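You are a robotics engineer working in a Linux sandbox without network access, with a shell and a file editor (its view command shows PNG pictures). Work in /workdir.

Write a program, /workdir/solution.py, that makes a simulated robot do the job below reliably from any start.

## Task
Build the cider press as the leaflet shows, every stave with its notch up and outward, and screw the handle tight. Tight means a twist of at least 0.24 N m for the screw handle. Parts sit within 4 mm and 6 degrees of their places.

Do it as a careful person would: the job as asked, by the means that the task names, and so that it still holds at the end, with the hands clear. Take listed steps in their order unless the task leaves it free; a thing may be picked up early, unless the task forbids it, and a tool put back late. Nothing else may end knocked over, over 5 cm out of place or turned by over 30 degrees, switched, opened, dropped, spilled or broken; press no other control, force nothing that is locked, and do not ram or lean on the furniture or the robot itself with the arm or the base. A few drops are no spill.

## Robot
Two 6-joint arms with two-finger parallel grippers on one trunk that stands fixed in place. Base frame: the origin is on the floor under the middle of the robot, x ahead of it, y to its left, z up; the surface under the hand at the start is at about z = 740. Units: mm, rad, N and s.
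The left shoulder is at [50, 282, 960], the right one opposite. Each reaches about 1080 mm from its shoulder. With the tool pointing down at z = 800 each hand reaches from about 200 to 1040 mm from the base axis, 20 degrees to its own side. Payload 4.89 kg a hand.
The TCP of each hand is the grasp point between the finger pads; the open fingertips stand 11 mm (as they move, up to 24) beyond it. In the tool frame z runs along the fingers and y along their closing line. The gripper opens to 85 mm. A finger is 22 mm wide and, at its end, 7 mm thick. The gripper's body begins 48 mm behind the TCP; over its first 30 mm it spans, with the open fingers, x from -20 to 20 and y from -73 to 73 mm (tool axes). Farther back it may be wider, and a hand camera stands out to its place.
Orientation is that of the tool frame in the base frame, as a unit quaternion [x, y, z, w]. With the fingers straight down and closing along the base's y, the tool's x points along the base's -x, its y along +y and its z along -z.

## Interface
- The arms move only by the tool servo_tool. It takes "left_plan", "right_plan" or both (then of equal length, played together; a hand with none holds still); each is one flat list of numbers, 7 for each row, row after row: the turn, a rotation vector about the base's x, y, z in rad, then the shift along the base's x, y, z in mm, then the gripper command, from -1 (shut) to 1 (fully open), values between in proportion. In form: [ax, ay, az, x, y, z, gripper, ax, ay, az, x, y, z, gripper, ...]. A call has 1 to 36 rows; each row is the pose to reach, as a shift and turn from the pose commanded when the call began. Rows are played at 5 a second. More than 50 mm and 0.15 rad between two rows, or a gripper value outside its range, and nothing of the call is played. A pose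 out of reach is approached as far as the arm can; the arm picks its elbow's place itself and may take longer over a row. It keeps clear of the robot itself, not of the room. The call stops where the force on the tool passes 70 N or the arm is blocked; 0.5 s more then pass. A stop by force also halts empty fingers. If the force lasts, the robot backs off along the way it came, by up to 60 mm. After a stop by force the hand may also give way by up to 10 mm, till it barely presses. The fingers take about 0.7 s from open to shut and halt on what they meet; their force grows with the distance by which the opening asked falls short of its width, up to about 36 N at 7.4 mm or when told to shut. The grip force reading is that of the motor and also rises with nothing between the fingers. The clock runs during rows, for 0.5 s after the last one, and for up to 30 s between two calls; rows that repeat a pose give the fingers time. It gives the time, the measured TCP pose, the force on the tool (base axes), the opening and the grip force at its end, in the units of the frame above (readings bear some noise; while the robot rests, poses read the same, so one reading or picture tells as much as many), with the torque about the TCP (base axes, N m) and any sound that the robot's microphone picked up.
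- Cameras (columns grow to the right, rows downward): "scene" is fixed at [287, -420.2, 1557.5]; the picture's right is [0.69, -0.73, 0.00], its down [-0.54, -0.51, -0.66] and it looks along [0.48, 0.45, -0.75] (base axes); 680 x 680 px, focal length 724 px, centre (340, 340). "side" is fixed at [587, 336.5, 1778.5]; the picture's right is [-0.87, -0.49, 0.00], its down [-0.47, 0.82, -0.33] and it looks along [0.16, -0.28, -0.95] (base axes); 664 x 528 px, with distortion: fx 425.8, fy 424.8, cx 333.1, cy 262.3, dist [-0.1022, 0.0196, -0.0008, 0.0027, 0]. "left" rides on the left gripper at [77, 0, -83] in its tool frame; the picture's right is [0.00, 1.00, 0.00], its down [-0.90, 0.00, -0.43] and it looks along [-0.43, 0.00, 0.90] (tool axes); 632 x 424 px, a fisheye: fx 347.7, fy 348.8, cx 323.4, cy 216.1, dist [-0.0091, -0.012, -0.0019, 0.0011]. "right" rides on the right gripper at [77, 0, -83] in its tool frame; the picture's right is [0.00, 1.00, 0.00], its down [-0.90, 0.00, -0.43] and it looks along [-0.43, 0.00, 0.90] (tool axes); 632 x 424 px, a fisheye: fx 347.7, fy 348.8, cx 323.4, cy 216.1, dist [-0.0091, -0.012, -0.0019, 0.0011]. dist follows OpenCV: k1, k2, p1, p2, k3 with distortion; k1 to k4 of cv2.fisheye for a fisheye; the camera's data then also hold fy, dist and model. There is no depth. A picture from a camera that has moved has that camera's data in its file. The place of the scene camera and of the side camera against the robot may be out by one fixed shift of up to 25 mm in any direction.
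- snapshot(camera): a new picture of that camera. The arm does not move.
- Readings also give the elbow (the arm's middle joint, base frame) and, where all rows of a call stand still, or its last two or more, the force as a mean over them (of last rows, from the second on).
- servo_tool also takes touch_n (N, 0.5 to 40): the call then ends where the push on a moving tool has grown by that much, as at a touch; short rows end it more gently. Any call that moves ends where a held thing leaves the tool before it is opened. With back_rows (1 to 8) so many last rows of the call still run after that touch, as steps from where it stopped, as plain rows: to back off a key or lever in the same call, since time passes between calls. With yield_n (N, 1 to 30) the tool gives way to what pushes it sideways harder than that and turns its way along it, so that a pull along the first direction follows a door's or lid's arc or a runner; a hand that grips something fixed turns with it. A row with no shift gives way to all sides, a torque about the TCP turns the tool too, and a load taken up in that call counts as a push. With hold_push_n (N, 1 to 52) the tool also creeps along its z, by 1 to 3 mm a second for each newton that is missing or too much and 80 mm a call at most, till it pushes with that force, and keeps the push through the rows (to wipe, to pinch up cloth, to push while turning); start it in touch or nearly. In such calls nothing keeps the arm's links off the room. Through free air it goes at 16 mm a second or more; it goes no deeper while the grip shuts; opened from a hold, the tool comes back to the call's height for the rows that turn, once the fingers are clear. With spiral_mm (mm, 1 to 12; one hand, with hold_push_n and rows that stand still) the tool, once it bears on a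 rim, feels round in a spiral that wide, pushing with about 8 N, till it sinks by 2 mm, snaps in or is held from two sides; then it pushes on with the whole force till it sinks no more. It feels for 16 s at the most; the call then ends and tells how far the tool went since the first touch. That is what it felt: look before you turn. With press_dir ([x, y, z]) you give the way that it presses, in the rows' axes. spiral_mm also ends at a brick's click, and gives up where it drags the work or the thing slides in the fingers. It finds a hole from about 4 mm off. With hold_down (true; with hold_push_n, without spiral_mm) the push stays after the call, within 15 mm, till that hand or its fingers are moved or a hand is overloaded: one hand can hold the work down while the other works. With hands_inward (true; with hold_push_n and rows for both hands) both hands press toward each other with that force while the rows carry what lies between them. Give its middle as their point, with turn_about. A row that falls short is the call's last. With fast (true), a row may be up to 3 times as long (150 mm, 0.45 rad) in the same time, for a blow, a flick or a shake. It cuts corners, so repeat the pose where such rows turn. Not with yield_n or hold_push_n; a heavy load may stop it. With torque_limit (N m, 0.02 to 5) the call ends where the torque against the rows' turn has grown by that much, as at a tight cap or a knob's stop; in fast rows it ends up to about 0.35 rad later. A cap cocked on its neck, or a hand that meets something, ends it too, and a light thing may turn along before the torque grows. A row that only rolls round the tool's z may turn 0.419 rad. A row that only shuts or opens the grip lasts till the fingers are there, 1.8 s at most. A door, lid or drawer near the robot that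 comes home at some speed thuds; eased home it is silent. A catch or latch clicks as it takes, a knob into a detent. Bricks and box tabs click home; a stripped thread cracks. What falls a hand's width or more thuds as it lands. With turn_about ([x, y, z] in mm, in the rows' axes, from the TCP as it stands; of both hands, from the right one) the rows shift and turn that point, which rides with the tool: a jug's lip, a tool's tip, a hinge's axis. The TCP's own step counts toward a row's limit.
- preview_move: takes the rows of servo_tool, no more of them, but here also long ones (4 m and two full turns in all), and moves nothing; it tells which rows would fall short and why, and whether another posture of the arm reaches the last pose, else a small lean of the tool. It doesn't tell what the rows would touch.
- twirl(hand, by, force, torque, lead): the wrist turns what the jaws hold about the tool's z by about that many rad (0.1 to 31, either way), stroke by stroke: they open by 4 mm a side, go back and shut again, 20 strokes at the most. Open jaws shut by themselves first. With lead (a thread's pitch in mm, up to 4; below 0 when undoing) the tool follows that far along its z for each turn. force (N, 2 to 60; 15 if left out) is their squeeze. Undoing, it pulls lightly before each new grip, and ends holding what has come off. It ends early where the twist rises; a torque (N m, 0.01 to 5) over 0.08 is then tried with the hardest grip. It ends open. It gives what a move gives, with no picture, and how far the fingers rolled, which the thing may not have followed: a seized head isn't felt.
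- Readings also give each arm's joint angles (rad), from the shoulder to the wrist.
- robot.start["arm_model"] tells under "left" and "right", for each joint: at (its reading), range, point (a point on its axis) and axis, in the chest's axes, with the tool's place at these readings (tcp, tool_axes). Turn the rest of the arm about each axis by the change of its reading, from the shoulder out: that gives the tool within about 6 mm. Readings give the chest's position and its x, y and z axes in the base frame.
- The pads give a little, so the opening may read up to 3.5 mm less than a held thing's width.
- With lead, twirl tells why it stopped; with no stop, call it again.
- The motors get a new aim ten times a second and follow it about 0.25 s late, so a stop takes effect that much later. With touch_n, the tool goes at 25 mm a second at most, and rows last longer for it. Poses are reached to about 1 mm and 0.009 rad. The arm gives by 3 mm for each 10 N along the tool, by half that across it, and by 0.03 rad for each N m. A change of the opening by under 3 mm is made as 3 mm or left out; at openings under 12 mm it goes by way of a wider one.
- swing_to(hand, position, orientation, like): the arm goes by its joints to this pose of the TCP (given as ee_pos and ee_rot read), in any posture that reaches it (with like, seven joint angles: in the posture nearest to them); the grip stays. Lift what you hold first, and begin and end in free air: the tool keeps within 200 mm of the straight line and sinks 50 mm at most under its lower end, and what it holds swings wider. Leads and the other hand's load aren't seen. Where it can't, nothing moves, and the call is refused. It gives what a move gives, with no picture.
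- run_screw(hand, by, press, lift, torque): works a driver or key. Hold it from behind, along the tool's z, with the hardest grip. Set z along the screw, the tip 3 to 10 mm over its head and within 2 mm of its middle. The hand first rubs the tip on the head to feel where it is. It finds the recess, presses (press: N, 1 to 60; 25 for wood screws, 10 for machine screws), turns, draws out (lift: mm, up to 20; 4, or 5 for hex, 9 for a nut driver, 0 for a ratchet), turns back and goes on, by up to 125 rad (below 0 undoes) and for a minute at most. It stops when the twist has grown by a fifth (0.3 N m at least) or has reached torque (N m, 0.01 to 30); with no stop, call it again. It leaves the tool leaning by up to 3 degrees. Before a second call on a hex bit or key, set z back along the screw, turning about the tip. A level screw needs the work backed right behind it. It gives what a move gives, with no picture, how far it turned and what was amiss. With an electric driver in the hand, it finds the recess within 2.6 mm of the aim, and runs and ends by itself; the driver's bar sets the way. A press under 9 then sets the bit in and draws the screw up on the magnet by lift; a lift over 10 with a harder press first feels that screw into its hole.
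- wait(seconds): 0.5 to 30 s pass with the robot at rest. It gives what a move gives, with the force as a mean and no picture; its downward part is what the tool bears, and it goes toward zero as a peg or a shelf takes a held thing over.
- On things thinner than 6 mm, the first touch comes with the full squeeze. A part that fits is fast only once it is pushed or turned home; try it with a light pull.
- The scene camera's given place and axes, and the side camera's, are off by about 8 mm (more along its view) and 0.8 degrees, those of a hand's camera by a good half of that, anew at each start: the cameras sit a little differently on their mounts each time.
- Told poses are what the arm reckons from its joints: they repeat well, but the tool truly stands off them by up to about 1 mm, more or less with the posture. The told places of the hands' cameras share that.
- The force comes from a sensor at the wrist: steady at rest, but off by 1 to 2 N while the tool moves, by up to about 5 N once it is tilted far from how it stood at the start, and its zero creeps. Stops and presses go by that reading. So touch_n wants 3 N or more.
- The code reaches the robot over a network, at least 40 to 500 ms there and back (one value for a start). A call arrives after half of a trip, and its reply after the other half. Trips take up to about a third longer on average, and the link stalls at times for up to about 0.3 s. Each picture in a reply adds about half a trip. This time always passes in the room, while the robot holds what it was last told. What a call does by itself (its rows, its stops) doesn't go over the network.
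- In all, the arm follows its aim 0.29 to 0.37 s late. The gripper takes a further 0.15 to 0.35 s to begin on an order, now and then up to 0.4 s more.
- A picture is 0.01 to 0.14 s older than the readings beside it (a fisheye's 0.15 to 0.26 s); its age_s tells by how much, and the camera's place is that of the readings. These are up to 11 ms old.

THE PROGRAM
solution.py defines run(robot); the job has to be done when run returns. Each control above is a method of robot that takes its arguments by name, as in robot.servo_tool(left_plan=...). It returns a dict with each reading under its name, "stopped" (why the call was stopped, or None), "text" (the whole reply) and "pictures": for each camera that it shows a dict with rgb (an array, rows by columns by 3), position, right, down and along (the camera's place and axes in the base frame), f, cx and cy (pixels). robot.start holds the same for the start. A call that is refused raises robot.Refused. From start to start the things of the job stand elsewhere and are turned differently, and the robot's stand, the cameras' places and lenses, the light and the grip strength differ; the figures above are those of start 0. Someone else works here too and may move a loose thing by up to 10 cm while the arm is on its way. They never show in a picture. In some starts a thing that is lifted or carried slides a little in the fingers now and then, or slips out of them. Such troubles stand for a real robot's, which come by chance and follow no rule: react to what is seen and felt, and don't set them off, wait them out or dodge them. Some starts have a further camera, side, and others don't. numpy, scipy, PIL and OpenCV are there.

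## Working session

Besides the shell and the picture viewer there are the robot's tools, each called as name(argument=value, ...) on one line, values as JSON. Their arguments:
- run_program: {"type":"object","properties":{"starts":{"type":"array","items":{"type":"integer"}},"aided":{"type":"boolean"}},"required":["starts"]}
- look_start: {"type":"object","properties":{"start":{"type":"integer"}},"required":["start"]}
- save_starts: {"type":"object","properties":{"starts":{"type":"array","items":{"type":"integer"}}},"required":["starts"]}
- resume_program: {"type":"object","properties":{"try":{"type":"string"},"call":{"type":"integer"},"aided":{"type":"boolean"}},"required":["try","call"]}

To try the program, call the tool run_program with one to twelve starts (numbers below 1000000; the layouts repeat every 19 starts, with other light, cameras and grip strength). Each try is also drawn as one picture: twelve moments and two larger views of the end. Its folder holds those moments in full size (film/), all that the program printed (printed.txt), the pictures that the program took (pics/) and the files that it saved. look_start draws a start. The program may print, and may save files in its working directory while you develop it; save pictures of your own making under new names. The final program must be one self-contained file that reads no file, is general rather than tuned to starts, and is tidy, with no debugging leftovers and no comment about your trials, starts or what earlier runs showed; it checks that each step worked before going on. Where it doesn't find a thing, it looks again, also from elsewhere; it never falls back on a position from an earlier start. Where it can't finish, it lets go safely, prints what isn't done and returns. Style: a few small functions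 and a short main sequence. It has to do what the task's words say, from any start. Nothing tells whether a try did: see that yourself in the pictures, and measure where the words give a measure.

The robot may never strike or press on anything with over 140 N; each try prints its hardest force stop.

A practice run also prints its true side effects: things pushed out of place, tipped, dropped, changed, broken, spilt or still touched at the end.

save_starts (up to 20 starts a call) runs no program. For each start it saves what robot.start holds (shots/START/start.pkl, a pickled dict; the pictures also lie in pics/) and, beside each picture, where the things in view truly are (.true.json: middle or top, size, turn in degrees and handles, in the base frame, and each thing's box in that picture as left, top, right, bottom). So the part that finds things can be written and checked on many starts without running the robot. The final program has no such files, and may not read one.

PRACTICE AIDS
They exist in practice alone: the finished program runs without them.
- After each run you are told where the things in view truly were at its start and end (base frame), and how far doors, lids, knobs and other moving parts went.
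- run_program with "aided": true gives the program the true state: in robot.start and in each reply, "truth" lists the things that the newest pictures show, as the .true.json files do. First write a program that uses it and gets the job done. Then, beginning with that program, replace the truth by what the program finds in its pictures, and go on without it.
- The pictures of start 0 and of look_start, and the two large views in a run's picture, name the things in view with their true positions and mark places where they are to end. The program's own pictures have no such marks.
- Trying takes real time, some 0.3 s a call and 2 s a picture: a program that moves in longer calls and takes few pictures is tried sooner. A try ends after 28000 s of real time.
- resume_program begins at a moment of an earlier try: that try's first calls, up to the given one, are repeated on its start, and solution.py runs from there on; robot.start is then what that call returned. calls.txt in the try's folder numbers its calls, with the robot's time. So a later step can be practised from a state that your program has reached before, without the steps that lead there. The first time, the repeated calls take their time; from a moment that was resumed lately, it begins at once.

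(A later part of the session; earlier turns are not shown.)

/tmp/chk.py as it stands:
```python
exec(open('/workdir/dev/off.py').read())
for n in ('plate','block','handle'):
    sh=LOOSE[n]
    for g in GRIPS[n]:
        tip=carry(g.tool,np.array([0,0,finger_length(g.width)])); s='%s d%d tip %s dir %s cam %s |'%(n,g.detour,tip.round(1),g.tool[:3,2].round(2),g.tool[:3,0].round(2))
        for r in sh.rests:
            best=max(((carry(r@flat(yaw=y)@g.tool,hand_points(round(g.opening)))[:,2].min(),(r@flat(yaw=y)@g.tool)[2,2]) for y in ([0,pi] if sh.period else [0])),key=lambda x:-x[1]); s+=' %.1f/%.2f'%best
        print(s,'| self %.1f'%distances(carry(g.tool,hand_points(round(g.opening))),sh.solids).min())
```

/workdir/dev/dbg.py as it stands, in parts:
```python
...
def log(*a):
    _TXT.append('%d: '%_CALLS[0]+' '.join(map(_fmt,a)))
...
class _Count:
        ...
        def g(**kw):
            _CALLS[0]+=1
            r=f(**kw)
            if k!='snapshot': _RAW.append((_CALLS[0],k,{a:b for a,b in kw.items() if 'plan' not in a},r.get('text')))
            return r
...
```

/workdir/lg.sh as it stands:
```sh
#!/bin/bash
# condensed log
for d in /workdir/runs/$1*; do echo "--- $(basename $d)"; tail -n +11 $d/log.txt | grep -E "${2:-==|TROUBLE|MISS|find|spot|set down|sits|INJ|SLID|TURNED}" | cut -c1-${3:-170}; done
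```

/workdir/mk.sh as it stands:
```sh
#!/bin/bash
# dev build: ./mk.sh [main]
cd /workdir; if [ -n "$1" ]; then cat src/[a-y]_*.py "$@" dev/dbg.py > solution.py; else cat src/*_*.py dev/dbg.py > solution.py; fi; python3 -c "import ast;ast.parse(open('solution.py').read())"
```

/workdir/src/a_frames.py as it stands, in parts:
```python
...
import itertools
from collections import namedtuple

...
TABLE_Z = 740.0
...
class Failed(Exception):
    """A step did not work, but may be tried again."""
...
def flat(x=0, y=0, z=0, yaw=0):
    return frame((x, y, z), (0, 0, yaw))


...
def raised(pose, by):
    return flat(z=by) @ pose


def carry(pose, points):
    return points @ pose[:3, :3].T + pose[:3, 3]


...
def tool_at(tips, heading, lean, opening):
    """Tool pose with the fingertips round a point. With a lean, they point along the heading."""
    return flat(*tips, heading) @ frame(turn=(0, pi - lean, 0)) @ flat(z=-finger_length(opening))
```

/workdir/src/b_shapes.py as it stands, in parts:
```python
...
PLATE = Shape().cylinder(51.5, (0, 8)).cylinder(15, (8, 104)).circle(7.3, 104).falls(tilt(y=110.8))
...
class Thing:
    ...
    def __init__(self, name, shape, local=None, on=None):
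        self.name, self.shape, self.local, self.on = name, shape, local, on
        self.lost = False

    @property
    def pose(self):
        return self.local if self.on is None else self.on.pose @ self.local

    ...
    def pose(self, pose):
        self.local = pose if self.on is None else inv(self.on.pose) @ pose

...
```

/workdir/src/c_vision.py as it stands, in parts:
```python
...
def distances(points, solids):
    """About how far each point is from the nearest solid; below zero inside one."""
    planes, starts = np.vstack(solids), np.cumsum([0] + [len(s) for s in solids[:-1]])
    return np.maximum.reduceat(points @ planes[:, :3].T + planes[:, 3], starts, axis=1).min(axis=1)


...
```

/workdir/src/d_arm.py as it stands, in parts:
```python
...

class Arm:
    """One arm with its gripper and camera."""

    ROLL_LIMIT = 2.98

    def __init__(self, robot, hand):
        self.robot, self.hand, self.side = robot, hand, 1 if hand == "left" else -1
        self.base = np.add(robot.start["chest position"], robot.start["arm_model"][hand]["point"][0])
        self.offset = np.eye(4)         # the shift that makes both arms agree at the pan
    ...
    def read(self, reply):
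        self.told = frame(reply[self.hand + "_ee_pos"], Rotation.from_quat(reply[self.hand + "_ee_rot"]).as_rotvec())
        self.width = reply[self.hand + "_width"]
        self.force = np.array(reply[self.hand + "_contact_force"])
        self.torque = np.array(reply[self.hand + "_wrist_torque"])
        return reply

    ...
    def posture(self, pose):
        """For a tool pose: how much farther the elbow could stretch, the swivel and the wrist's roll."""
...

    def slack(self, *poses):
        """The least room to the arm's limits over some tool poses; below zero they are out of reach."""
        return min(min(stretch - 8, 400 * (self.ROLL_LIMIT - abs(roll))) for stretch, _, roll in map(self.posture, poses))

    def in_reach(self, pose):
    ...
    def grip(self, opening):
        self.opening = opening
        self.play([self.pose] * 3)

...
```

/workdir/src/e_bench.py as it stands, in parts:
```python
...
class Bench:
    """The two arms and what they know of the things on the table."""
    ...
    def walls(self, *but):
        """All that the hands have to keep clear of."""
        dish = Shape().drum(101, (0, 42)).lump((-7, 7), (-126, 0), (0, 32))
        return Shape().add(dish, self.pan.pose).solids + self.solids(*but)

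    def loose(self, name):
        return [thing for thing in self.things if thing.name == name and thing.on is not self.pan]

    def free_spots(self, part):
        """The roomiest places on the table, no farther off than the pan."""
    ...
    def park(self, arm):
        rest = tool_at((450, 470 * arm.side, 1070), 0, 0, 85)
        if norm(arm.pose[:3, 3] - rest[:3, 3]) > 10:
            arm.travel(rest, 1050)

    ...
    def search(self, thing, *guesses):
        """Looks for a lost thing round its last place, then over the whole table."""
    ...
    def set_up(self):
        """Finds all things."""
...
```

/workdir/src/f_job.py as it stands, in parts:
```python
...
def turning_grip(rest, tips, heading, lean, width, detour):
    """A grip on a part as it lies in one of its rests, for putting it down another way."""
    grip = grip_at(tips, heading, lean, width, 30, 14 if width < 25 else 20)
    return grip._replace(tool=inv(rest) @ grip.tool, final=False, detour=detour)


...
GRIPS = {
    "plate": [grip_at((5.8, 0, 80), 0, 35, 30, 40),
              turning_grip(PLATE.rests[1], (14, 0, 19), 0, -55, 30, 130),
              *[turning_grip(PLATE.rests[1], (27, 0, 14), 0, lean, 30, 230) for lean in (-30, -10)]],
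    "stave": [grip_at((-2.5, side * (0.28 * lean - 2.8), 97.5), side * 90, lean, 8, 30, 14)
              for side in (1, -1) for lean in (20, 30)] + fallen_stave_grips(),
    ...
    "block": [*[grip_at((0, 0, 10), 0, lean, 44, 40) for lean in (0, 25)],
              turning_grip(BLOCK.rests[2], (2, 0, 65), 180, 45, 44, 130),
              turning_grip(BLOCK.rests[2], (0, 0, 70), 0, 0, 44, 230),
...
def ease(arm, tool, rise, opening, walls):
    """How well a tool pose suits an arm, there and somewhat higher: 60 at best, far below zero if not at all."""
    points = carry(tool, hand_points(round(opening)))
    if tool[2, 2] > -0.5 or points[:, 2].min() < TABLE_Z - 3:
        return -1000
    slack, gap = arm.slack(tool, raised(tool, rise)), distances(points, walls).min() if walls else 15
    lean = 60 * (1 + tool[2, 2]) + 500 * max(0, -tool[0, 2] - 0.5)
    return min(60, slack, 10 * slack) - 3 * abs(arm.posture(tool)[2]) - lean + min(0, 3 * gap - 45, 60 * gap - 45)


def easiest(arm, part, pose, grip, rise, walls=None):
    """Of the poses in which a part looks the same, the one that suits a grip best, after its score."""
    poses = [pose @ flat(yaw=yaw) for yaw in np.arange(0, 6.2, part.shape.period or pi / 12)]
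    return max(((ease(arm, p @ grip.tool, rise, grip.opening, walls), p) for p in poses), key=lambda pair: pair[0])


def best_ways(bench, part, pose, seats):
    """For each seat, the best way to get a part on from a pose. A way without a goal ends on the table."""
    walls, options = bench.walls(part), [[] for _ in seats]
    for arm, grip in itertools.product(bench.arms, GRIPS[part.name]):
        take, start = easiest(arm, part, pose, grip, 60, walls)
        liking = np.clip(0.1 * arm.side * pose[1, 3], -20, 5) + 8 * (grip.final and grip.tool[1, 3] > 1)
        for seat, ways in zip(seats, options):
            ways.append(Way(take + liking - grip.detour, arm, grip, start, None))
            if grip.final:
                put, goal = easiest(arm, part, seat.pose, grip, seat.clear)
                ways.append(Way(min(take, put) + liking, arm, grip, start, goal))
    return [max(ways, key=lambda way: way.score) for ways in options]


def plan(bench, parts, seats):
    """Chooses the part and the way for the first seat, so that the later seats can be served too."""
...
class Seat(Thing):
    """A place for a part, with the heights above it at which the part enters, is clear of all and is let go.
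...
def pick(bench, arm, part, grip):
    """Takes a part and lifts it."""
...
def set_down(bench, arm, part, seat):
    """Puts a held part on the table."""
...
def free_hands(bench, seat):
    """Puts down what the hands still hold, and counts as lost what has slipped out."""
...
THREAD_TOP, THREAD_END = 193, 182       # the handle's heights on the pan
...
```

```bash
cd /workdir && sed -i 's/turning_grip(BLOCK.rests\[2\], (2, 0, 65), 180, 45, 44, 130)/turning_grip(BLOCK.rests[2], (2, 0, 65), 0, 45, 44, 130)/' src/f_job.py && python3 /tmp/chk.py | grep "block d130" && cat > dev/e11.py <<'EOF'
def force(bench, name, detour, k, rng):
    global best_spot
    part = bench.loose(name)[0]; walls = bench.walls(part)
    if part.lost: bench.search(part)
    opts = [(easiest(a, part, part.pose, g, 60, walls), a, g) for a in bench.arms for g in GRIPS[name] if g.detour == detour]
    (sc, start), arm, g = max(opts, key=lambda o: o[0][0]); log('FORCE', name, k, arm.hand, sc)
    if sc < -100: raise Failed('no force')
    part.pose = start; pick(bench, arm, part, g)
    def spot(bench, arm, part, seat):
        o = [flat(x, y, TABLE_Z, yaw) @ part.shape.rests[k] for x, y in bench.free_spots(part) for yaw in np.arange(12) * pi / 6]
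        e = np.array([ease(arm, p @ inv(part.local), 60, arm.width + 10, walls) for p in o])
        p = o[rng.choice(np.flatnonzero(e > min(0, e.max() - 1)))]; log('forced spot', p); return p
    old, best_spot = best_spot, spot
    try: set_down(bench, arm, part, None)
    finally: best_spot = old
    part.lost = True

def upright(bench, name, seat):
    for _ in range(8):
        try:
            free_hands(bench, seat)
            for t in bench.things:
                if t.lost: bench.search(t)
            part, way = plan(bench, bench.loose(name), [seat])
            if way.goal is not None:
                bench.search(part); log('UPRIGHT', name, part.pose); 
                if part.pose[2, 2] > .9: return
                continue
            part.pose = way.start; pick(bench, way.arm, part, way.grip)
        except Failed as t: log('TROUBLE', t)
    log('TROUBLE gave up', name)

def run(robot):
    bench = Bench(robot); bench.set_up(); pan = bench.pan
    rng = np.random.default_rng(int(abs(pan.pose[0, 3]) * 10))
    S = dict(plate=Seat(pan, flat(z=40), 160, 175, aside=120), block=Seat(pan, flat(z=144), 56, 70, aside=60), handle=Seat(pan, flat(z=THREAD_TOP), 7, 24, aside=40))
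    for name, seq in (("handle", [(130, 1), (260, 2)]), ("block", [(130, 2), (260, 1)]), ("plate", [(130, 1)])):
        try:
            try:
                for d, k in seq: force(bench, name, d, k, rng)
            except Failed as t: log('TROUBLE forcing', t)
            upright(bench, name, S[name])
        except Hopeless as t: log('TROUBLE hopeless', t); bench.loose(name)[0].lost = False
    for a in bench.arms: bench.park(a)
EOF
./mk.sh dev/e11.py
```

```text
block d130 tip [20.  0. 12.] dir [-0.71  0.   -0.71] cam [-0.71  0.    0.71] | 7.0/-0.71 -53.0/-0.00 60.0/-0.71 | self 10.0
```

run_program(starts=[48,50])

```text
start 48: the program ran to its end; ended at 337 s after 152 calls; force stops 0; side effects: none; picture: runs/020_start48/film.png
truly, at the start (base frame, mm): cider press pan middle [368.0, 135.0, 840.0], turned -85.0 degrees; basket stave middle [569.0, 483.0, 806.0], turned 174.0 degrees; basket stave middle [565.0, 445.0, 806.0], turned 174.0 degrees; basket stave middle [561.0, 407.0, 806.0], turned 174.0 degrees; basket stave middle [558.0, 369.0, 806.0], turned 174.0 degrees; basket stave middle [554.0, 332.0, 806.0], turned 174.0 degrees; basket stave middle [550.0, 294.0, 806.0], turned 174.0 degrees; basket stave middle [597.0, -71.0, 806.0], turned 161.0 degrees; basket stave middle [585.0, -107.0, 806.0], turned 161.0 degrees; basket stave middle [573.0, -143.0, 806.0], turned 161.0 degrees; basket stave middle [561.0, -179.0, 806.0], turned 161.0 degrees; basket stave middle [548.0, -215.0, 806.0], turned 161.0 degrees; basket stave middle [536.0, -251.0, 806.0], turned 161.0 degrees; basket hoop middle [373.0, 423.0, 750.0], turned -48.0 degrees; pressing plate middle [394.0, -194.0, 792.0], turned 55.0 degrees;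 pressing block middle [569.0, 38.0, 754.0], turned 107.0 degrees
truly, at the end (base frame, mm): cider press pan middle [368.0, 135.0, 840.0], turned -85.0 degrees; basket stave middle [569.0, 483.0, 806.0], turned 174.0 degrees; basket stave middle [565.0, 445.0, 806.0], turned 174.0 degrees; basket stave middle [561.0, 407.0, 806.0], turned 174.0 degrees; basket stave middle [558.0, 369.0, 806.0], turned 174.0 degrees; basket stave middle [554.0, 332.0, 806.0], turned 174.0 degrees; basket stave middle [550.0, 294.0, 806.0], turned 174.0 degrees; basket stave middle [597.0, -71.0, 806.0], turned 161.0 degrees; basket stave middle [585.0, -107.0, 806.0], turned 161.0 degrees; basket stave middle [573.0, -143.0, 806.0], turned 161.0 degrees; basket stave middle [561.0, -179.0, 806.0], turned 161.0 degrees; basket stave middle [548.0, -215.0, 806.0], turned 161.0 degrees; basket stave middle [536.0, -251.0, 806.0], turned 161.0 degrees; basket hoop middle [373.0, 423.0, 750.0], turned -48.0 degrees; pressing plate middle [413.0, -174.0, 792.0], turned 165.0 degrees; pressing block middle [585.0, 130.0, 754.0], turned 110.0 degrees

start 50: the program ran to its end; ended at 514 s after 226 calls; force stops 0; side effects: none; picture: runs/020_start50/film.png
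truly, at the start (base frame, mm): cider press pan middle [491.0, 55.0, 840.0], turned 79.0 degrees; basket stave middle [718.0, 448.0, 806.0], turned 166.0 degrees; basket stave middle [708.0, 411.0, 806.0], turned 166.0 degrees; basket stave middle [699.0, 374.0, 806.0], turned 166.0 degrees; basket stave middle [689.0, 337.0, 806.0], turned 166.0 degrees; basket stave middle [680.0, 301.0, 806.0], turned 166.0 degrees; basket stave middle [670.0, 264.0, 806.0], turned 166.0 degrees; basket stave middle [570.0, -201.0, 806.0], turned -176.0 degrees; basket stave middle [573.0, -239.0, 806.0], turned -176.0 degrees; basket stave middle [576.0, -277.0, 806.0], turned -176.0 degrees; basket stave middle [579.0, -314.0, 806.0], turned -176.0 degrees; basket stave middle [582.0, -352.0, 806.0], turned -176.0 degrees; basket stave middle [585.0, -390.0, 806.0], turned -176.0 degrees; basket hoop middle [500.0, 357.0, 750.0], turned -98.0 degrees; pressing plate middle [695.0, -9.0, 792.0], turned -83.0 degrees; pressing block middle [458.0, -363.0, 754.0], turned 134.0 degrees
truly, at the end (base frame, mm): cider press pan middle [491.0, 55.0, 840.0], turned 79.0 degrees; basket stave middle [718.0, 448.0, 806.0], turned 166.0 degrees; basket stave middle [708.0, 411.0, 806.0], turned 166.0 degrees; basket stave middle [699.0, 374.0, 806.0], turned 166.0 degrees; basket stave middle [689.0, 337.0, 806.0], turned 166.0 degrees; basket stave middle [680.0, 301.0, 806.0], turned 166.0 degrees; basket stave middle [670.0, 264.0, 806.0], turned 166.0 degrees; basket stave middle [570.0, -201.0, 806.0], turned -176.0 degrees; basket stave middle [573.0, -239.0, 806.0], turned -176.0 degrees; basket stave middle [576.0, -277.0, 806.0], turned -176.0 degrees; basket stave middle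 [579.0, -314.0, 806.0], turned -176.0 degrees; basket stave middle [582.0, -352.0, 806.0], turned -176.0 degrees; basket stave middle [585.0, -390.0, 806.0], turned -176.0 degrees; basket hoop middle [500.0, 357.0, 750.0], turned -98.0 degrees; pressing plate middle [404.0, -108.0, 792.0], turned 74.0 degrees; pressing block middle [455.0, -299.0, 754.0], turned -90.0 degrees
```

```bash
cd /workdir && ./lg.sh 020 'FORCE|UPR|==|TROUB|find|spot|set down|held|shut' 150
```

```text
--- 020_start48
57: find washer [364.5 -66.9 740.4|0.0 0.0 0.0] 0.76 408 (0.61 0.27 0.27 0.20)
57: FORCE handle 1 left 39.03
58: TROUBLE forcing the left arm was stopped: out of reach
58: == handle 11 right 51.08 direct [258.3 -170.2 741.2|0.0 0.0 -93.8] [-0.0 -0.0 43.0|-127.3 127.3 0.0]
71: find handle [260.7 -171.1 738.9|0.0 -0.0 86.0] 0.82 806 (0.73 0.23 0.23 0.18)
71: UPRIGHT handle [260.7 -171.1 738.9|0.0 -0.0 86.0]
71: FORCE block 2 right 3.00
77: TROUBLE forcing the block is not where it was
91: find block [586.4 130.4 740.0|-1.0 -2.2 109.2] 0.82 495 (0.68 0.68 0.68 0.68)
91: == block 11 left 61.77 direct [586.4 130.4 740.0|2.0 -0.9 -70.7] [-0.0 0.0 31.6|0.0 180.0 0.0]
103: find block [584.9 130.0 739.7|0.0 -0.0 109.5] 0.79 524 (0.66 0.36 0.33 0.26)
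103: UPRIGHT block [584.9 130.0 739.7|0.0 -0.0 109.5]
103: FORCE plate 1 left 33.49
111: shut 29.10 (0.50 -0.50 -2.00)
112: forced spot [385.7 -222.1 791.0|-57.2 99.1 39.5]
116:   held plate 34 [-0.3 -0.1 -7.2|0.2 0.2 0.3] 0.15 217  SLID alt 0.19
121: set down STOP3 [-33.1 -0.1 -11.7|-0.2 -0.4 -0.2] (0.10 -1.70 -3.80)
125: TROUBLE forcing the plate is not where it was
139: find plate [412.4 -173.9 739.5|-0.0 0.4 0.0] 0.88 1182 (0.81 0.81 0.24 0.23)
139: == plate 11 right 52.29 direct [412.4 -173.9 739.5|-0.1 0.4 -15.0] [-7.5 0.0 99.0|0.0 145.0 0.0]
151: find plate [412.3 -173.9 739.8|0.0 0.0 0.0] 0.88 1054 (0.80 0.16 0.11 0.10)
151: UPRIGHT plate [412.3 -173.9 739.8|0.0 0.0 0.0]
--- 020_start50
45: FORCE handle 1 left 36.37
46: TROUBLE forcing the left arm was stopped: out of reach
46: == handle 11 right 62.47 direct [356.7 -197.7 739.9|0.0 -0.0 -49.2] [-0.0 -0.0 43.0|-127.3 127.3 0.0]
59: find handle [359.7 -197.0 739.1|-0.0 -0.0 130.5] 0.79 801 (0.70 0.29 0.26 0.20)
59: UPRIGHT handle [359.7 -197.0 739.1|-0.0 -0.0 130.5]
59: FORCE block 2 right 29.70
68: shut 43.90 (0.50 -0.10 0.80)
69: forced spot [395.0 -119.0 785.0|-69.3 -69.3 -69.3]
73:   held block 20 [0.6 -0.8 -0.3|0.8 -0.1 -0.1] 0.97 78   alt 0.99
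76: set down STOP11 [1.1 -0.3 0.5|0.3 0.3 -0.2] (0.30 -0.70 1.50)
94: find block [394.0 -89.0 784.3|69.5 -69.2 69.5] 0.86 547 (0.72 0.72 0.72 0.72)
94: FORCE block 1 right 40.64
102: shut 28.10 (2.10 0.80 0.50)
103: forced spot [388.0 -117.1 762.0|29.6 110.4 110.4]
107:   held block 28 [-0.2 -0.5 -0.1|0.2 0.1 -0.1] 0.96 48   alt 0.96
110: set down STOP14 [0.1 -1.2 0.2|-0.1 -0.2 -0.3] (1.30 0.20 0.80)
127: find block [389.0 -116.6 760.7|29.4 110.2 109.5] 0.87 558 (0.74 0.74 0.74 0.74)
127: == block 11 right -218.33 DETOUR [389.0 -116.6 760.7|29.4 110.2 109.5] [36.5 18.5 14.0|-41.8 -100.8 100.8]
136: shut 28.10 (1.00 0.30 0.70)
138: spot -146.63 [395.0 -91.0 785.0|69.3 -69.3 69.3] [376.9 -105.0 821.2|-0.0 135.0 -0.0]
142:   held block 36 [-0.4 0.8 0.1|-0.0 0.5 -0.1] 0.98 48   alt 1.00
145: set down STOP12 [1.2 -0.4 -0.5|0.3 -0.1 -0.2] (2.20 1.00 0.90)
149: == block 11 right -87.31 DETOUR [395.6 -90.8 785.1|69.1 -69.4 69.1] [35.3 0.0 27.3|-0.0 -135.0 -0.0]
157: shut 43.90 (0.80 1.20 -0.30)
159: spot 100.26 [455.0 -300.0 740.0|-0.0 -0.0 -90.0] [455.0 -334.8 767.2|-100.8 -100.8 -41.8]
163:   held block 40 [0.5 -0.3 -0.1|0.9 0.2 -0.1] 0.99 78   alt 0.96
166: set down STOP14 [-0.1 0.3 -0.5|-0.1 0.6 -0.3] (1.10 1.30 -0.60)
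170: == block 11 right 60.36 direct [455.1 -299.2 739.0|-0.0 -0.0 -90.5] [-0.0 0.0 31.6|0.0 180.0 0.0]
183: find block [454.4 -298.8 738.4|-0.0 -0.0 89.6] 0.86 499 (0.72 0.39 0.37 0.32)
183: UPRIGHT block [454.4 -298.8 738.4|-0.0 -0.0 89.6]
183: FORCE plate 1 right 33.42
191: shut 29.50 (2.20 0.80 -0.10)
192: forced spot [443.6 -105.0 791.0|-148.2 0.0 102.2]
196:   held plate 48 [9.4 -0.6 -8.8|0.0 16.9 0.2] 0.21 256 TURNED 0.10 SLID alt 0.21
198: lower stopped in row 4 (right hand): the held thing left the tool; the commanded pose is now the measured one 27.43 (2.50 1.20 0.50) (-0.15 0.26 
198: TROUBLE forcing the plate slipped out of the fingers
213: find plate [403.7 -107.8 739.6|-0.2 0.2 -2.9] 0.86 1119 (0.79 0.79 0.25 0.24)
213: == plate 11 right 53.97 direct [403.7 -107.8 739.6|-0.1 0.2 27.1] [-7.5 0.0 99.0|0.0 145.0 0.0]
225: find plate [403.7 -107.6 739.6|-0.0 0.0 0.0] 0.89 1061 (0.81 0.20 0.15 0.12)
225: UPRIGHT plate [403.7 -107.6 739.6|-0.0 0.0 0.0]
```

```bash
cd /workdir && grep -E 'lifted|shut|down' runs/020_start50/log.txt | tail -8; grep -A12 '^## 46 ' runs/020_start50/raw.txt | cut -c1-600; grep -A12 '^## 58 ' runs/020_start48/raw.txt | cut -c1-600 | head -8; grep -A14 '^## 44 ' runs/020_start50/raw.txt | grep left_ee
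```

```text
145: set down STOP12 [1.2 -0.4 -0.5|0.3 -0.1 -0.2] (2.20 1.00 0.90)
156: down [0.2 -0.5 0.4|0.3 -0.2 0.2] (0.60 1.20 -0.50)
157: shut 43.90 (0.80 1.20 -0.30)
158: lifted 43.90 (0.70 1.50 -1.90)
166: set down STOP14 [-0.1 0.3 -0.5|-0.1 0.6 -0.3] (1.10 1.30 -0.60)
190: down [0.0 -0.1 -0.6|0.0 0.1 -0.4] (2.00 1.50 -0.10)
191: shut 29.50 (2.20 0.80 -0.10)
192: lifted 29.50 (1.90 1.60 -3.40)
## 46 servo_tool {}
time_s: 113.2
left_ee_pos: [322.2, -227.4, 963.9]
left_ee_rot: [-0.322, 0.865, 0.135, 0.361]
left_contact_force: [3.0, 0.4, -2.1]
left_wrist_torque: [0.09, 0.16, 0.13]
left_width: 52.4
left_finger_force: 0.1
left_joint angles: [1.223, 0.744, 0.0, 1.098, 1.494, 2.295, 2.07]
left_elbow: [151.0, 146.9, 1273.1]
left hand out of reach, approached as far as the arm can: row 17 (row 17: the arm would meet the other arm; short by 20.0 mm and 0.0 rad)
right_ee_pos: [450.3, -470.3, 1080.9]
right_ee_rot: [0.002, 1.0, 0.0, -0.002]
## 58 servo_tool {}
time_s: 139.0
left_ee_pos: [223.2, -159.2, 990.0]
left_ee_rot: [0.054, 0.924, -0.022, 0.377]
left_contact_force: [0.5, 0.4, -0.4]
left_wrist_torque: [-0.09, 0.08, -0.01]
left_width: 52.4
left_finger_force: 0.1
left_ee_pos: [478.7, 57.9, 986.2]
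left_ee_rot: [-0.492, 0.871, -0.002, -0.002]
```

```bash
cd /workdir && python3 - <<'EOF'
def sub(f,a,b):
    s=open(f).read(); assert s.count(a)==1,(f,a,s.count(a)); open(f,'w').write(s.replace(a,b))
f='src/f_job.py'
sub(f,'''              turning_grip(PLATE.rests[1], (14, 0, 19), 0, -55, 30, 130),
              *[turning_grip(PLATE.rests[1], (27, 0, 14), 0, lean, 30, 230) for lean in (-30, -10)]],''','''              turning_grip(PLATE.rests[0], (7.7, 0, 38), 0, 55.4, 30, 130),
              *[turning_grip(PLATE.rests[0], (7.7, 0, 36), 0, lean, 30, 230) for lean in (80, 100)]],''')
sub(f,'''        liking = np.clip(0.1 * arm.side * pose[1, 3], -20, 5) + 8 * (grip.final and grip.tool[1, 3] > 1)
''','''        liking = np.clip(0.1 * arm.side * pose[1, 3], -20, 5) + 8 * (grip.final and grip.tool[1, 3] > 1)
        liking -= 25 * max(0, part.tries[arm, id(grip)] - 1)
''')
sub(f,'''            part.pose = way.start
''','''            part.pose = way.start
            part.tries[way.arm, id(way.grip)] += 1
''')
sub('src/b_shapes.py','''        self.lost = False
''','''        self.lost = False
        self.tries = Counter()          # how often each arm has gone for it with each grip
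''')
sub('src/a_frames.py','import namedtuple','import Counter, namedtuple')
sub('src/d_arm.py','''    def slack(self, *poses):
        """The least room to the arm's limits over some tool poses; below zero they are out of reach."""
        return min(min(stretch - 8, 400 * (self.ROLL_LIMIT - abs(roll))) for stretch, _, roll in map(self.posture, poses))
''','''    def slack(self, pose):
        """The least room to the arm's limits, the trunk and the other arm at rest; below zero a pose is out of reach."""
        stretch, _, roll = self.posture(pose)
        xs, ys, _ = carry(pose, np.array([(0, 0, 0), (0, 0, -242)])).T
        apart = np.hypot(np.maximum(xs - REST[0], 0), self.side * ys + REST[1])
        return min(stretch - 8, 400 * (self.ROLL_LIMIT - abs(roll)), *xs - 150, *apart - 190)
''')
sub('src/d_arm.py','''class Arm:''','''REST = (450, 470, 1070)     # where the left hand waits; the right one opposite


class Arm:''')
sub('src/e_bench.py','tool_at((450, 470 * arm.side, 1070), 0, 0, 85)','tool_at(np.multiply(REST, (1, arm.side, 1)), 0, 0, 85)')
sub(f,'''    slack, gap = arm.slack(tool, raised(tool, rise)), distances(points, walls).min() if walls else 15
''','''    slack = min(arm.slack(tool), arm.slack(raised(tool, rise)))
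    gap = distances(points, walls).min() if walls else 15
''')
EOF
python3 /tmp/chk.py | grep plate; ./mk.sh dev/e11.py
```

```text
plate d100 tip [ 5.8  0.  80. ] dir [ 0.57  0.   -0.82] cam [-0.82  0.   -0.57] | 75.8/-0.82 -5.9/-0.25 | self 10.3
plate d130 tip [ 7.7  0.  38. ] dir [ 0.82  0.   -0.57] cam [-0.57  0.   -0.82] | 14.3/-0.57 22.7/-0.57 | self 10.2
plate d230 tip [ 7.7  0.  36. ] dir [ 0.98  0.   -0.17] cam [-0.17  0.   -0.98] | -44.6/-0.17 27.5/-0.86 | self 10.2
plate d230 tip [ 7.7  0.  36. ] dir [0.98 0.   0.17] cam [ 0.17  0.   -0.98] | -80.4/0.17 31.4/-0.98 | self 3.6
```

run_program(starts=[48,50,47])

```text
start 48: the program ran to its end; ended at 587 s after 295 calls; force stops 0; side effects: none; picture: runs/021_start48/film.png
truly, at the start (base frame, mm): cider press pan middle [368.0, 135.0, 840.0], turned -85.0 degrees; basket stave middle [569.0, 483.0, 806.0], turned 174.0 degrees; basket stave middle [565.0, 445.0, 806.0], turned 174.0 degrees; basket stave middle [561.0, 407.0, 806.0], turned 174.0 degrees; basket stave middle [558.0, 369.0, 806.0], turned 174.0 degrees; basket stave middle [554.0, 332.0, 806.0], turned 174.0 degrees; basket stave middle [550.0, 294.0, 806.0], turned 174.0 degrees; basket stave middle [597.0, -71.0, 806.0], turned 161.0 degrees; basket stave middle [585.0, -107.0, 806.0], turned 161.0 degrees; basket stave middle [573.0, -143.0, 806.0], turned 161.0 degrees; basket stave middle [561.0, -179.0, 806.0], turned 161.0 degrees; basket stave middle [548.0, -215.0, 806.0], turned 161.0 degrees; basket stave middle [536.0, -251.0, 806.0], turned 161.0 degrees; basket hoop middle [373.0, 423.0, 750.0], turned -48.0 degrees; pressing plate middle [394.0, -194.0, 792.0], turned 55.0 degrees;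 pressing block middle [569.0, 38.0, 754.0], turned 107.0 degrees
truly, at the end (base frame, mm): cider press pan middle [368.0, 135.0, 840.0], turned -85.0 degrees; basket stave middle [569.0, 483.0, 806.0], turned 174.0 degrees; basket stave middle [565.0, 445.0, 806.0], turned 174.0 degrees; basket stave middle [561.0, 407.0, 806.0], turned 174.0 degrees; basket stave middle [558.0, 369.0, 806.0], turned 174.0 degrees; basket stave middle [554.0, 332.0, 806.0], turned 174.0 degrees; basket stave middle [550.0, 294.0, 806.0], turned 174.0 degrees; basket stave middle [597.0, -71.0, 806.0], turned 161.0 degrees; basket stave middle [585.0, -107.0, 806.0], turned 161.0 degrees; basket stave middle [573.0, -143.0, 806.0], turned 161.0 degrees; basket stave middle [561.0, -179.0, 806.0], turned 161.0 degrees; basket stave middle [548.0, -215.0, 806.0], turned 161.0 degrees; basket stave middle [536.0, -251.0, 806.0], turned 161.0 degrees; basket hoop middle [373.0, 423.0, 750.0], turned -48.0 degrees; pressing plate middle [394.0, -194.0, 792.0], turned 55.0 degrees; pressing block middle [310.0, -14.0, 762.0], turned -78.0 degrees

start 50: the program ran to its end; ended at 503 s after 217 calls; force stops 0; side effects: none; picture: runs/021_start50/film.png
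truly, at the start (base frame, mm): cider press pan middle [491.0, 55.0, 840.0], turned 79.0 degrees; basket stave middle [718.0, 448.0, 806.0], turned 166.0 degrees; basket stave middle [708.0, 411.0, 806.0], turned 166.0 degrees; basket stave middle [699.0, 374.0, 806.0], turned 166.0 degrees; basket stave middle [689.0, 337.0, 806.0], turned 166.0 degrees; basket stave middle [680.0, 301.0, 806.0], turned 166.0 degrees; basket stave middle [670.0, 264.0, 806.0], turned 166.0 degrees; basket stave middle [570.0, -201.0, 806.0], turned -176.0 degrees; basket stave middle [573.0, -239.0, 806.0], turned -176.0 degrees; basket stave middle [576.0, -277.0, 806.0], turned -176.0 degrees; basket stave middle [579.0, -314.0, 806.0], turned -176.0 degrees; basket stave middle [582.0, -352.0, 806.0], turned -176.0 degrees; basket stave middle [585.0, -390.0, 806.0], turned -176.0 degrees; basket hoop middle [500.0, 357.0, 750.0], turned -98.0 degrees; pressing plate middle [695.0, -9.0, 792.0], turned -83.0 degrees; pressing block middle [458.0, -363.0, 754.0], turned 134.0 degrees
truly, at the end (base frame, mm): cider press pan middle [491.0, 55.0, 840.0], turned 79.0 degrees; basket stave middle [718.0, 448.0, 806.0], turned 166.0 degrees; basket stave middle [708.0, 411.0, 806.0], turned 166.0 degrees; basket stave middle [699.0, 374.0, 806.0], turned 166.0 degrees; basket stave middle [689.0, 337.0, 806.0], turned 166.0 degrees; basket stave middle [680.0, 301.0, 806.0], turned 166.0 degrees; basket stave middle [670.0, 264.0, 806.0], turned 166.0 degrees; basket stave middle [570.0, -201.0, 806.0], turned -176.0 degrees; basket stave middle [573.0, -239.0, 806.0], turned -176.0 degrees; basket stave middle [576.0, -277.0, 806.0], turned -176.0 degrees; basket stave middle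 [579.0, -314.0, 806.0], turned -176.0 degrees; basket stave middle [582.0, -352.0, 806.0], turned -176.0 degrees; basket stave middle [585.0, -390.0, 806.0], turned -176.0 degrees; basket hoop middle [500.0, 357.0, 750.0], turned -98.0 degrees; pressing plate middle [394.0, -106.0, 792.0], turned -137.0 degrees; pressing block middle [455.0, -299.0, 754.0], turned -90.0 degrees

start 47: the program ran to its end; ended at 966 s after 382 calls; force stops 0; side effects: none; picture: runs/021_start47/film.png
truly, at the start (base frame, mm): cider press pan middle [829.0, 88.0, 840.0], turned 176.0 degrees; basket stave middle [917.0, 438.0, 806.0], turned 155.0 degrees; basket stave middle [901.0, 404.0, 806.0], turned 155.0 degrees; basket stave middle [885.0, 369.0, 806.0], turned 155.0 degrees; basket stave middle [869.0, 335.0, 806.0], turned 155.0 degrees; basket stave middle [853.0, 300.0, 806.0], turned 155.0 degrees; basket stave middle [838.0, 266.0, 806.0], turned 155.0 degrees; basket stave middle [830.0, -93.0, 806.0], turned -177.0 degrees; basket stave middle [831.0, -131.0, 806.0], turned -177.0 degrees; basket stave middle [833.0, -169.0, 806.0], turned -177.0 degrees; basket stave middle [835.0, -207.0, 806.0], turned -177.0 degrees; basket stave middle [837.0, -245.0, 806.0], turned -177.0 degrees; basket stave middle [839.0, -282.0, 806.0], turned -177.0 degrees; basket hoop middle [649.0, 447.0, 750.0], turned -92.0 degrees; pressing plate middle [712.0, -112.0, 792.0], turned -95.0 degrees; pressing block middle [719.0, -296.0, 754.0], turned 56.0 degrees
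truly, at the end (base frame, mm): cider press pan middle [829.0, 88.0, 840.0], turned 176.0 degrees; basket stave middle [917.0, 438.0, 806.0], turned 155.0 degrees; basket stave middle [901.0, 404.0, 806.0], turned 155.0 degrees; basket stave middle [885.0, 369.0, 806.0], turned 155.0 degrees; basket stave middle [869.0, 335.0, 806.0], turned 155.0 degrees; basket stave middle [853.0, 300.0, 806.0], turned 155.0 degrees; basket stave middle [838.0, 266.0, 806.0], turned 155.0 degrees; basket stave middle [830.0, -93.0, 806.0], turned -177.0 degrees; basket stave middle [831.0, -131.0, 806.0], turned -177.0 degrees; basket stave middle [833.0, -169.0, 806.0], turned -177.0 degrees; basket stave middle [835.0, -207.0, 806.0], turned -177.0 degrees; basket stave middle [837.0, -245.0, 806.0], turned -177.0 degrees; basket stave middle [839.0, -282.0, 806.0], turned -177.0 degrees; basket hoop middle [649.0, 447.0, 750.0], turned -92.0 degrees; pressing plate middle [710.0, -150.0, 792.0], turned -60.0 degrees; pressing block middle [709.0, -277.0, 754.0], turned 80.0 degrees
```

```bash
cd /workdir && ./lg.sh 021 'FORCE|UPR|==|TROUB|find|spot|set down|held' 130 | sed 's/\] \[.*//; s/ \([(][-0-9. ]*[)]\)$/ \1/' | cut -c1-125
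```

```text
--- 021_start47
45: FORCE handle 1 right 42.20
55: forced spot [740.0 332.0 755.9|90.0 0.0 0.0]
59:   held handle 16 [0.3 -0.3 -0.2|0.5 0.1 0.1] 0.55 182   alt 0.59
62: set down STOP14 [0.4 -0.1 -0.0|0.2 -0.1 0.1] (-0.40 -1.20 0.10)
80: find handle [741.7 332.2 755.6|89.0 6.8 -6.8] 0.71 817 (0.63 0.52 0.43 0.42)
80: FORCE handle 2 left 37.89
90: forced spot [650.0 15.0 774.0|90.0 -155.9 -0.0]
94:   held handle 24 [-0.2 -0.0 -0.0|-0.1 -1.2 -0.0] 0.61 183   alt 0.62
97: set down STOP13 [0.3 -0.8 -0.7|-0.0 -0.2 -0.1] (1.20 0.30 0.20)
114: find handle [649.9 14.8 772.9|155.4 88.8 1.2] 0.70 806 (0.62 0.62 0.52 0.51)
114: == handle 11 left -217.37 DETOUR [649.9 14.8 772.9|-88.9 155.6 -1.5
124: spot -147.08 [680.0 257.0 755.9|90.0 0.0 0.0
128:   held handle 32 [-0.0 0.7 -0.3|-0.4 0.4 0.3] 0.57 183   alt 0.59
131: set down STOP13 [0.3 0.4 0.6|0.1 0.1 -0.3] (3.40 -0.10 2.50)
135: TROUBLE the handle is not where it was
148: find handle [682.0 256.2 755.7|88.4 7.2 -6.3] 0.69 830 (0.61 0.61 0.43 0.43)
148: == handle 11 left -102.79 DETOUR [682.0 256.2 755.7|88.4 7.2 -6.3
158: spot 72.20 [680.0 240.0 740.0|0.0 0.0 90.0
162:   held handle 40 [-1.1 0.3 0.0|-0.0 0.6 0.1] 0.58 181   alt 0.64
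165: set down STOP13 [-0.4 -0.0 1.0|-0.1 0.0 -0.3] (-0.90 0.80 0.00)
169: == handle 11 left 29.99 direct [681.1 239.4 740.2|0.0 0.0 -89.6
182: find handle [679.7 239.3 739.7|-0.0 -0.0 90.8] 0.70 807 (0.62 0.26 0.23 0.22)
182: UPRIGHT handle [679.7 239.3 739.7|-0.0 -0.0 90.8]
182: FORCE block 2 right 36.63
192: forced spot [703.0 -267.1 785.0|-90.7 -52.4 -90.7]
195:   held block 48 [0.0 -0.8 -0.4|0.5 0.3 -0.1] 0.92 79   alt 0.97
198: set down STOP13 [0.5 -0.1 0.4|-0.2 0.1 -0.0] (-2.60 2.10 -0.70)
216: find block [703.8 -265.4 784.3|-90.9 -52.0 -91.7] 0.89 489 (0.74 0.73 0.37 0.34)
216: FORCE block 1 left 41.88
226: forced spot [664.0 15.0 762.0|69.3 -69.3 -69.3]
230:   held block 56 [-0.1 0.1 0.3|0.4 -0.1 0.6] 0.94 67   alt 0.94
233: set down STOP14 [-0.4 -0.5 -0.0|0.1 0.2 0.0] (3.30 -0.60 2.90)
250: find block [635.7 16.0 761.5|68.4 69.2 70.2] 0.85 558 (0.72 0.72 0.72 0.71)
250: == block 11 left -221.16 DETOUR [635.7 16.0 761.5|68.4 69.2 70.2
261: spot -142.69 [722.1 -248.0 785.0|23.5 -87.8 23.5
265:   held block 64 [-0.1 -0.2 0.6|0.4 0.1 -0.0] 0.92 49   alt 0.98
268: set down STOP13 [0.5 0.7 0.4|0.1 -0.1 0.1] (2.60 -0.70 2.50)
272: == block 11 right -84.11 DETOUR [722.4 -248.0 784.8|24.3 -87.6 24.3
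283: spot 93.09 [710.0 -255.0 740.0|-0.0 -0.0 -90.0
285: TROUBLE the right arm was stopped: stopped in row 13 (right hand): the held thing left the tool; the commanded pose is n
299: find block [709.4 -277.5 739.0|-0.5 -0.5 80.2] 0.88 526 (0.74 0.74 0.74 0.43)
299: == block 11 right 54.50 direct [709.4 -277.5 739.0|-0.5 -0.5 80.2
311: find block [709.4 -277.6 738.9|-0.0 -0.0 80.2] 0.84 501 (0.70 0.40 0.36 0.34)
311: UPRIGHT block [709.4 -277.6 738.9|-0.0 -0.0 80.2]
311: FORCE plate 1 left 34.07
321: forced spot [758.6 -150.0 791.0|-148.2 0.0 102.2]
325:   held plate 78 [-0.0 -0.0 -0.1|-0.2 -0.3 0.2] 0.87 189   alt 0.88
328: set down STOP14 [-0.1 0.5 -0.7|0.1 0.2 -0.3] (-1.80 1.60 -1.90)
332: TROUBLE forcing the plate is not where it was
346: find plate [758.5 -157.2 789.5|-145.8 5.6 102.1] 0.83 992 (0.76 0.76 0.75 0.75)
346: == plate 11 right -108.05 DETOUR [758.5 -157.2 789.5|-138.8 -12.9 96.4
357: spot 87.53 [710.0 -150.0 740.0|0.0 0.0 0.0
361:   held plate 86 [-0.2 0.4 0.1|-0.0 0.3 -0.0] 0.86 187   alt 0.86
364: set down STOP13 [-0.6 0.2 0.9|-0.0 0.2 -0.0] (3.60 -2.70 -4.40)
368: == plate 11 right 53.96 direct [709.9 -149.8 740.4|-0.0 0.0 15.0
381: find plate [709.9 -150.1 740.3|-0.0 0.0 0.0] 0.86 1059 (0.78 0.18 0.16 0.15)
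381: UPRIGHT plate [709.9 -150.1 740.3|-0.0 0.0 0.0]
--- 021_start48
45: FORCE handle 1 left -112.31
45: TROUBLE forcing no force
45: == handle 11 right 51.71 direct [260.7 -170.9 740.0|0.0 0.0 -94.2
58: find handle [260.8 -171.2 739.7|-0.0 0.0 86.1] 0.82 808 (0.73 0.24 0.21 0.19)
58: UPRIGHT handle [260.8 -171.2 739.7|-0.0 0.0 86.1]
58: FORCE block 2 left 2.39
68: forced spot [305.0 -1.0 785.0|69.3 -69.3 69.3]
71:   held block 20 [-0.1 0.5 -0.2|-0.2 0.1 0.0] 0.91 78   alt 0.91
74: set down STOP13 [0.7 0.4 -0.1|0.2 -0.1 0.0] (-0.80 -0.40 4.10)
91: find block [304.5 -2.0 784.8|69.2 -69.3 69.2] 0.94 547 (0.79 0.79 0.79 0.40)
91: FORCE block 1 left -69.25
102: forced spot [292.9 -8.0 762.0|80.9 46.7 46.7]
104: TROUBLE forcing the left arm was stopped: out of reach
105: spot -293.18 [291.0 -15.0 762.0|69.3 69.3 69.3
108:   held block 28 [0.2 -0.5 0.7|0.2 -0.1 -0.0] 0.94 48   alt 0.94
111: set down STOP13 [-0.2 -0.3 -0.5|0.1 0.2 0.3] (-0.40 -0.60 3.40)
115: == block 11 left -232.07 DETOUR [290.1 -14.8 761.2|69.1 69.6 69.6
125: spot -293.98 [291.0 -15.0 762.0|69.3 69.3 69.3
128:   held block 32 [0.1 -0.1 1.4|-0.4 -0.1 -0.2] 0.94 48   alt 0.88
131: set down STOP14 [-0.4 -0.2 -0.3|-0.1 0.0 -0.2] (-0.70 -0.20 3.40)
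135: == block 11 left -233.08 DETOUR [290.5 -15.3 761.1|69.2 69.3 69.3
145: spot -293.28 [291.0 -15.0 762.0|69.3 69.3 69.3
148:   held block 36 [0.2 -0.2 1.2|-0.4 -0.1 0.2] 0.92 48   alt 0.92
151: set down STOP12 [-0.1 -0.2 -0.5|0.1 0.4 0.1] (-1.50 0.40 4.10)
155: == block 11 left -232.80 DETOUR [290.2 -15.0 761.0|69.2 69.5 69.5
165: spot -293.59 [291.0 -15.0 762.0|69.3 69.3 69.3
168:   held block 40 [0.2 0.1 1.3|-0.5 -0.1 0.4] 0.94 48   alt 0.90
171: set down STOP13 [0.0 0.2 -0.2|-0.2 0.1 0.2] (-0.40 -0.10 3.40)
175: == block 11 left -232.10 DETOUR [290.9 -15.1 761.3|69.2 69.4 69.4
185: spot -292.17 [291.0 -15.0 762.0|69.3 69.3 69.3
188:   held block 44 [0.2 -0.5 1.0|0.0 -0.1 -0.1] 0.90 48   alt 0.90
191: set down STOP14 [0.1 -0.1 -0.3|-0.1 0.0 0.2] (-0.90 -0.90 2.80)
195: == block 11 left -231.85 DETOUR [290.4 -14.4 761.2|69.2 69.4 69.4
205: spot -292.51 [291.0 -15.0 762.0|69.3 69.3 69.3
208:   held block 48 [0.1 -0.3 1.5|0.2 -0.1 0.1] 0.92 48   alt 0.92
211: set down STOP13 [-0.1 -0.2 -0.2|-0.1 0.2 -0.0] (-0.70 -0.30 3.20)
215: == block 11 left -231.45 DETOUR [290.9 -14.3 761.3|69.2 69.5 69.5
225: spot -292.57 [291.0 -15.0 762.0|69.3 69.3 69.3
228:   held block 52 [0.2 -0.3 1.3|0.0 -0.0 0.2] 0.92 48   alt 0.91
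231: set down STOP13 [0.4 -0.2 0.1|0.2 0.1 0.1] (-0.20 -0.70 3.30)
235: == block 11 left -230.79 DETOUR [291.0 -13.7 761.2|69.1 69.6 69.6
245: spot -294.24 [291.0 -15.0 762.0|69.3 69.3 69.3
248:   held block 56 [0.1 -0.1 1.0|-0.3 -0.1 -0.1] 0.94 48   alt 0.94
251: set down STOP13 [-0.6 -0.3 0.2|-0.3 0.0 -0.3] (-0.60 0.50 3.10)
255: == block 11 left -232.90 DETOUR [291.1 -15.2 761.1|69.3 69.2 69.2
264: TROUBLE gave up block
264: FORCE plate 1 left 30.91
268: TROUBLE forcing the left arm was stopped: stopped in row 3 (left hand): the arm was blocked; the commanded pose is now t
282: find block [295.5 -15.4 759.7|63.3 78.3 78.3] 0.83 432 (0.67 0.67 0.67 0.36)
282: == plate 11 right 51.07 direct [394.0 -194.1 740.4|-0.0 0.0 -30.0
294: find plate [393.3 -193.8 740.2|0.0 0.0 0.0] 0.83 1052 (0.76 0.13 0.13 0.11)
294: UPRIGHT plate [393.3 -193.8 740.2|0.0 0.0 0.0]
--- 021_start50
45: FORCE handle 1 left 15.20
55: TROUBLE forcing the fingers missed the handle
69: find handle [359.9 -197.2 739.9|0.0 -0.1 130.8] 0.79 801 (0.70 0.70 0.56 0.55)
69: == handle 11 right 62.50 direct [359.9 -197.2 739.9|0.1 0.0 -49.2
81: find handle [359.7 -197.3 739.8|-0.0 0.0 130.8] 0.81 801 (0.72 0.30 0.22 0.22)
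81: UPRIGHT handle [359.7 -197.3 739.8|-0.0 0.0 130.8]
81: FORCE block 2 right 30.43
91: forced spot [448.0 -287.9 785.0|90.7 -52.4 90.7]
94:   held block 26 [-0.7 0.5 -0.5|-0.4 -0.2 -0.0] 0.92 78   alt 0.97
97: set down STOP12 [1.2 -0.4 -0.2|-0.2 -0.3 -0.1] (-0.10 0.80 -0.10)
114: find block [448.7 -288.2 784.9|90.6 -52.3 90.8] 0.89 469 (0.73 0.72 0.39 0.36)
114: FORCE block 1 right -459.08
114: TROUBLE forcing no force
114: == block 11 right -90.30 DETOUR [448.7 -288.2 784.9|90.6 -52.3 90.8
125: spot 100.26 [455.0 -300.0 740.0|-0.0 -0.0 -90.0
129:   held block 34 [0.3 -0.3 0.1|0.6 0.1 0.2] 0.97 78   alt 0.97
132: set down STOP14 [-0.5 0.4 -0.8|0.0 0.3 -0.2] (0.40 1.40 1.30)
136: == block 11 right 60.37 direct [455.3 -299.0 739.1|-0.0 -0.0 -90.2
149: find block [455.0 -299.3 739.3|-0.0 -0.0 90.0] 0.84 498 (0.70 0.39 0.38 0.29)
149: UPRIGHT block [455.0 -299.3 739.3|-0.0 -0.0 90.0]
149: FORCE plate 1 right 33.76
158: forced spot [395.0 -56.4 791.0|84.3 84.3 -58.2]
162:   held plate 42 [0.4 0.1 0.1|0.1 0.0 -0.0] 0.93 192   alt 0.92
165: set down STOP13 [0.4 -0.3 0.2|0.3 -0.0 0.1] (1.20 1.30 -3.40)
169: TROUBLE forcing the plate is not where it was
182: find plate [388.3 -56.1 789.1|82.8 83.4 -55.5] 0.84 992 (0.77 0.77 0.75 0.27)
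182: == plate 11 right -94.55 DETOUR [388.3 -56.1 789.1|82.8 83.4 -55.5
192: spot 83.46 [395.0 -105.0 740.0|0.0 0.0 -30.0
196:   held plate 50 [0.2 0.3 0.1|0.0 0.4 -0.0] 0.95 191   alt 0.95
199: set down STOP12 [0.4 -1.4 1.4|-0.6 -0.0 -0.2] (1.90 -0.10 -1.90)
203: == plate 11 right 53.44 direct [395.2 -106.4 740.9|-0.0 0.0 15.0
216: find plate [394.6 -106.4 740.1|-0.0 0.0 0.0] 0.90 1057 (0.82 0.20 0.11 0.10)
216: UPRIGHT plate [394.6 -106.4 740.1|-0.0 0.0 0.0]
```

```bash
cd /workdir && grep -E '^(2(6[4-9]|70)):' runs/021_start48/log.txt | cut -c1-220; grep -A12 -E '^## (104|268) ' runs/021_start48/raw.txt | grep -E '^##|left_(ee|cont|joint|elbow)|reach|stopped' | cut -c1-260; grep -E '^(4[5-9]|5[0-5]):' runs/021_start50/log.txt | cut -c1-200; python3 - <<'EOF'
import glob,cv2,numpy as np
ims=[]
for r in ('019_start48','019_start50','019_start47','019_start57','014_start25','012_start22'):
    f=sorted(glob.glob('/workdir/runs/%s/film/*'%r))[0]; im=cv2.imread(f); print(f,im.shape); ims.append(cv2.resize(im,(500,500)))
cv2.imwrite('/workdir/v/a.png',np.vstack([np.hstack(ims[:3]),np.hstack(ims[3:])]))
EOF
```

```text
264: lifted 27.90 (-0.40 -0.20 0.60)
264: TROUBLE gave up block
264: FORCE plate 1 left 30.91
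267:   see plate 60 [0.3 0.2 -0.2|-0.0 -0.0 0.0] 0.97 109
268: TROUBLE forcing the left arm was stopped: stopped in row 3 (left hand): the arm was blocked; the commanded pose is now the measured one
## 104 servo_tool {}
left_ee_pos: [286.2, -46.1, 871.4]
left_ee_rot: [0.799, 0.462, 0.333, -0.192]
left_contact_force: [-0.2, -0.3, 1.4]
left_joint angles: [1.131, 0.532, 0.0, 1.681, 1.689, 2.192, -0.791]
left_elbow: [144.9, 222.1, 1326.1]
left hand out of reach, approached as far as the arm can: row 6 (row 6: the arm would meet the other arm; short by 12.0 mm and 0.0 rad)
## 268 servo_tool {}
left_ee_pos: [403.9, -159.7, 869.4]
left_ee_rot: [0.704, 0.538, -0.369, 0.281]
left_contact_force: [0.1, -1.5, -2.5]
left_joint angles: [0.531, 0.609, 0.0, 1.993, 2.96, 0.653, -1.127]
left_elbow: [265.9, 291.1, 1308.2]
45: calibrated left 0.93 [478.7 57.8 740.7|-0.0 -0.0 -11.6] [80.1 -3.3 -91.1|-19.5 -19.8 88.1]
45: spout (0.00 0.01 0.00 0.25 0.01 0.00 0.00 0.00 0.00 0.00 0.00 0.00)
45: find rack [576.7 -295.5 741.5|-0.0 -0.0 -175.3] 0.75 3320 (0.73 0.71 0.62 0.61)
45: find rack [693.8 355.3 739.9|0.0 0.0 165.4] 0.74 2399 (0.71 0.62 0.56 0.55)
45: find hoop [499.8 355.3 741.1|-0.0 -0.0 81.6] 0.70 1501 (0.66 0.38 0.35 0.32)
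45: find plate [694.3 -10.0 740.1|-0.0 0.0 0.0] 0.87 1427 (0.81 0.25 0.23 0.23)
45: find block [457.8 -363.8 741.1|-0.0 -0.0 134.1] 0.76 568 (0.65 0.37 0.30 0.25)
45: find handle [358.4 -197.9 740.3|0.0 0.0 130.8] 0.77 738 (0.68 0.33 0.32 0.28)
45: find washer [514.7 -112.7 740.3|0.0 0.0 0.0] 0.91 465 (0.75 0.34 0.26 0.24)
45: FORCE handle 1 left 15.20
49:   see handle 14 [0.8 1.6 -0.2|0.0 0.0 -0.1] 0.69 208
52:   see handle 15 [-0.2 0.3 0.3|0.0 0.0 0.2] 0.71 208
54: down [-16.0 8.0 -35.2|-1.3 0.5 1.0] (-1.60 2.10 3.10)
54: shut 52.40 (-1.60 2.10 3.10)
55: TROUBLE forcing the fingers missed the handle
/workdir/runs/019_start48/film/00_0s.png (400, 640, 3)
/workdir/runs/019_start50/film/00_0s.png (400, 640, 3)
/workdir/runs/019_start47/film/00_0s.png (400, 640, 3)
/workdir/runs/019_start57/film/00_0s.png (400, 640, 3)
/workdir/runs/014_start25/film/00_0s.png (400, 640, 3)
/workdir/runs/012_start22/film/00_0s.png (400, 640, 3)
```

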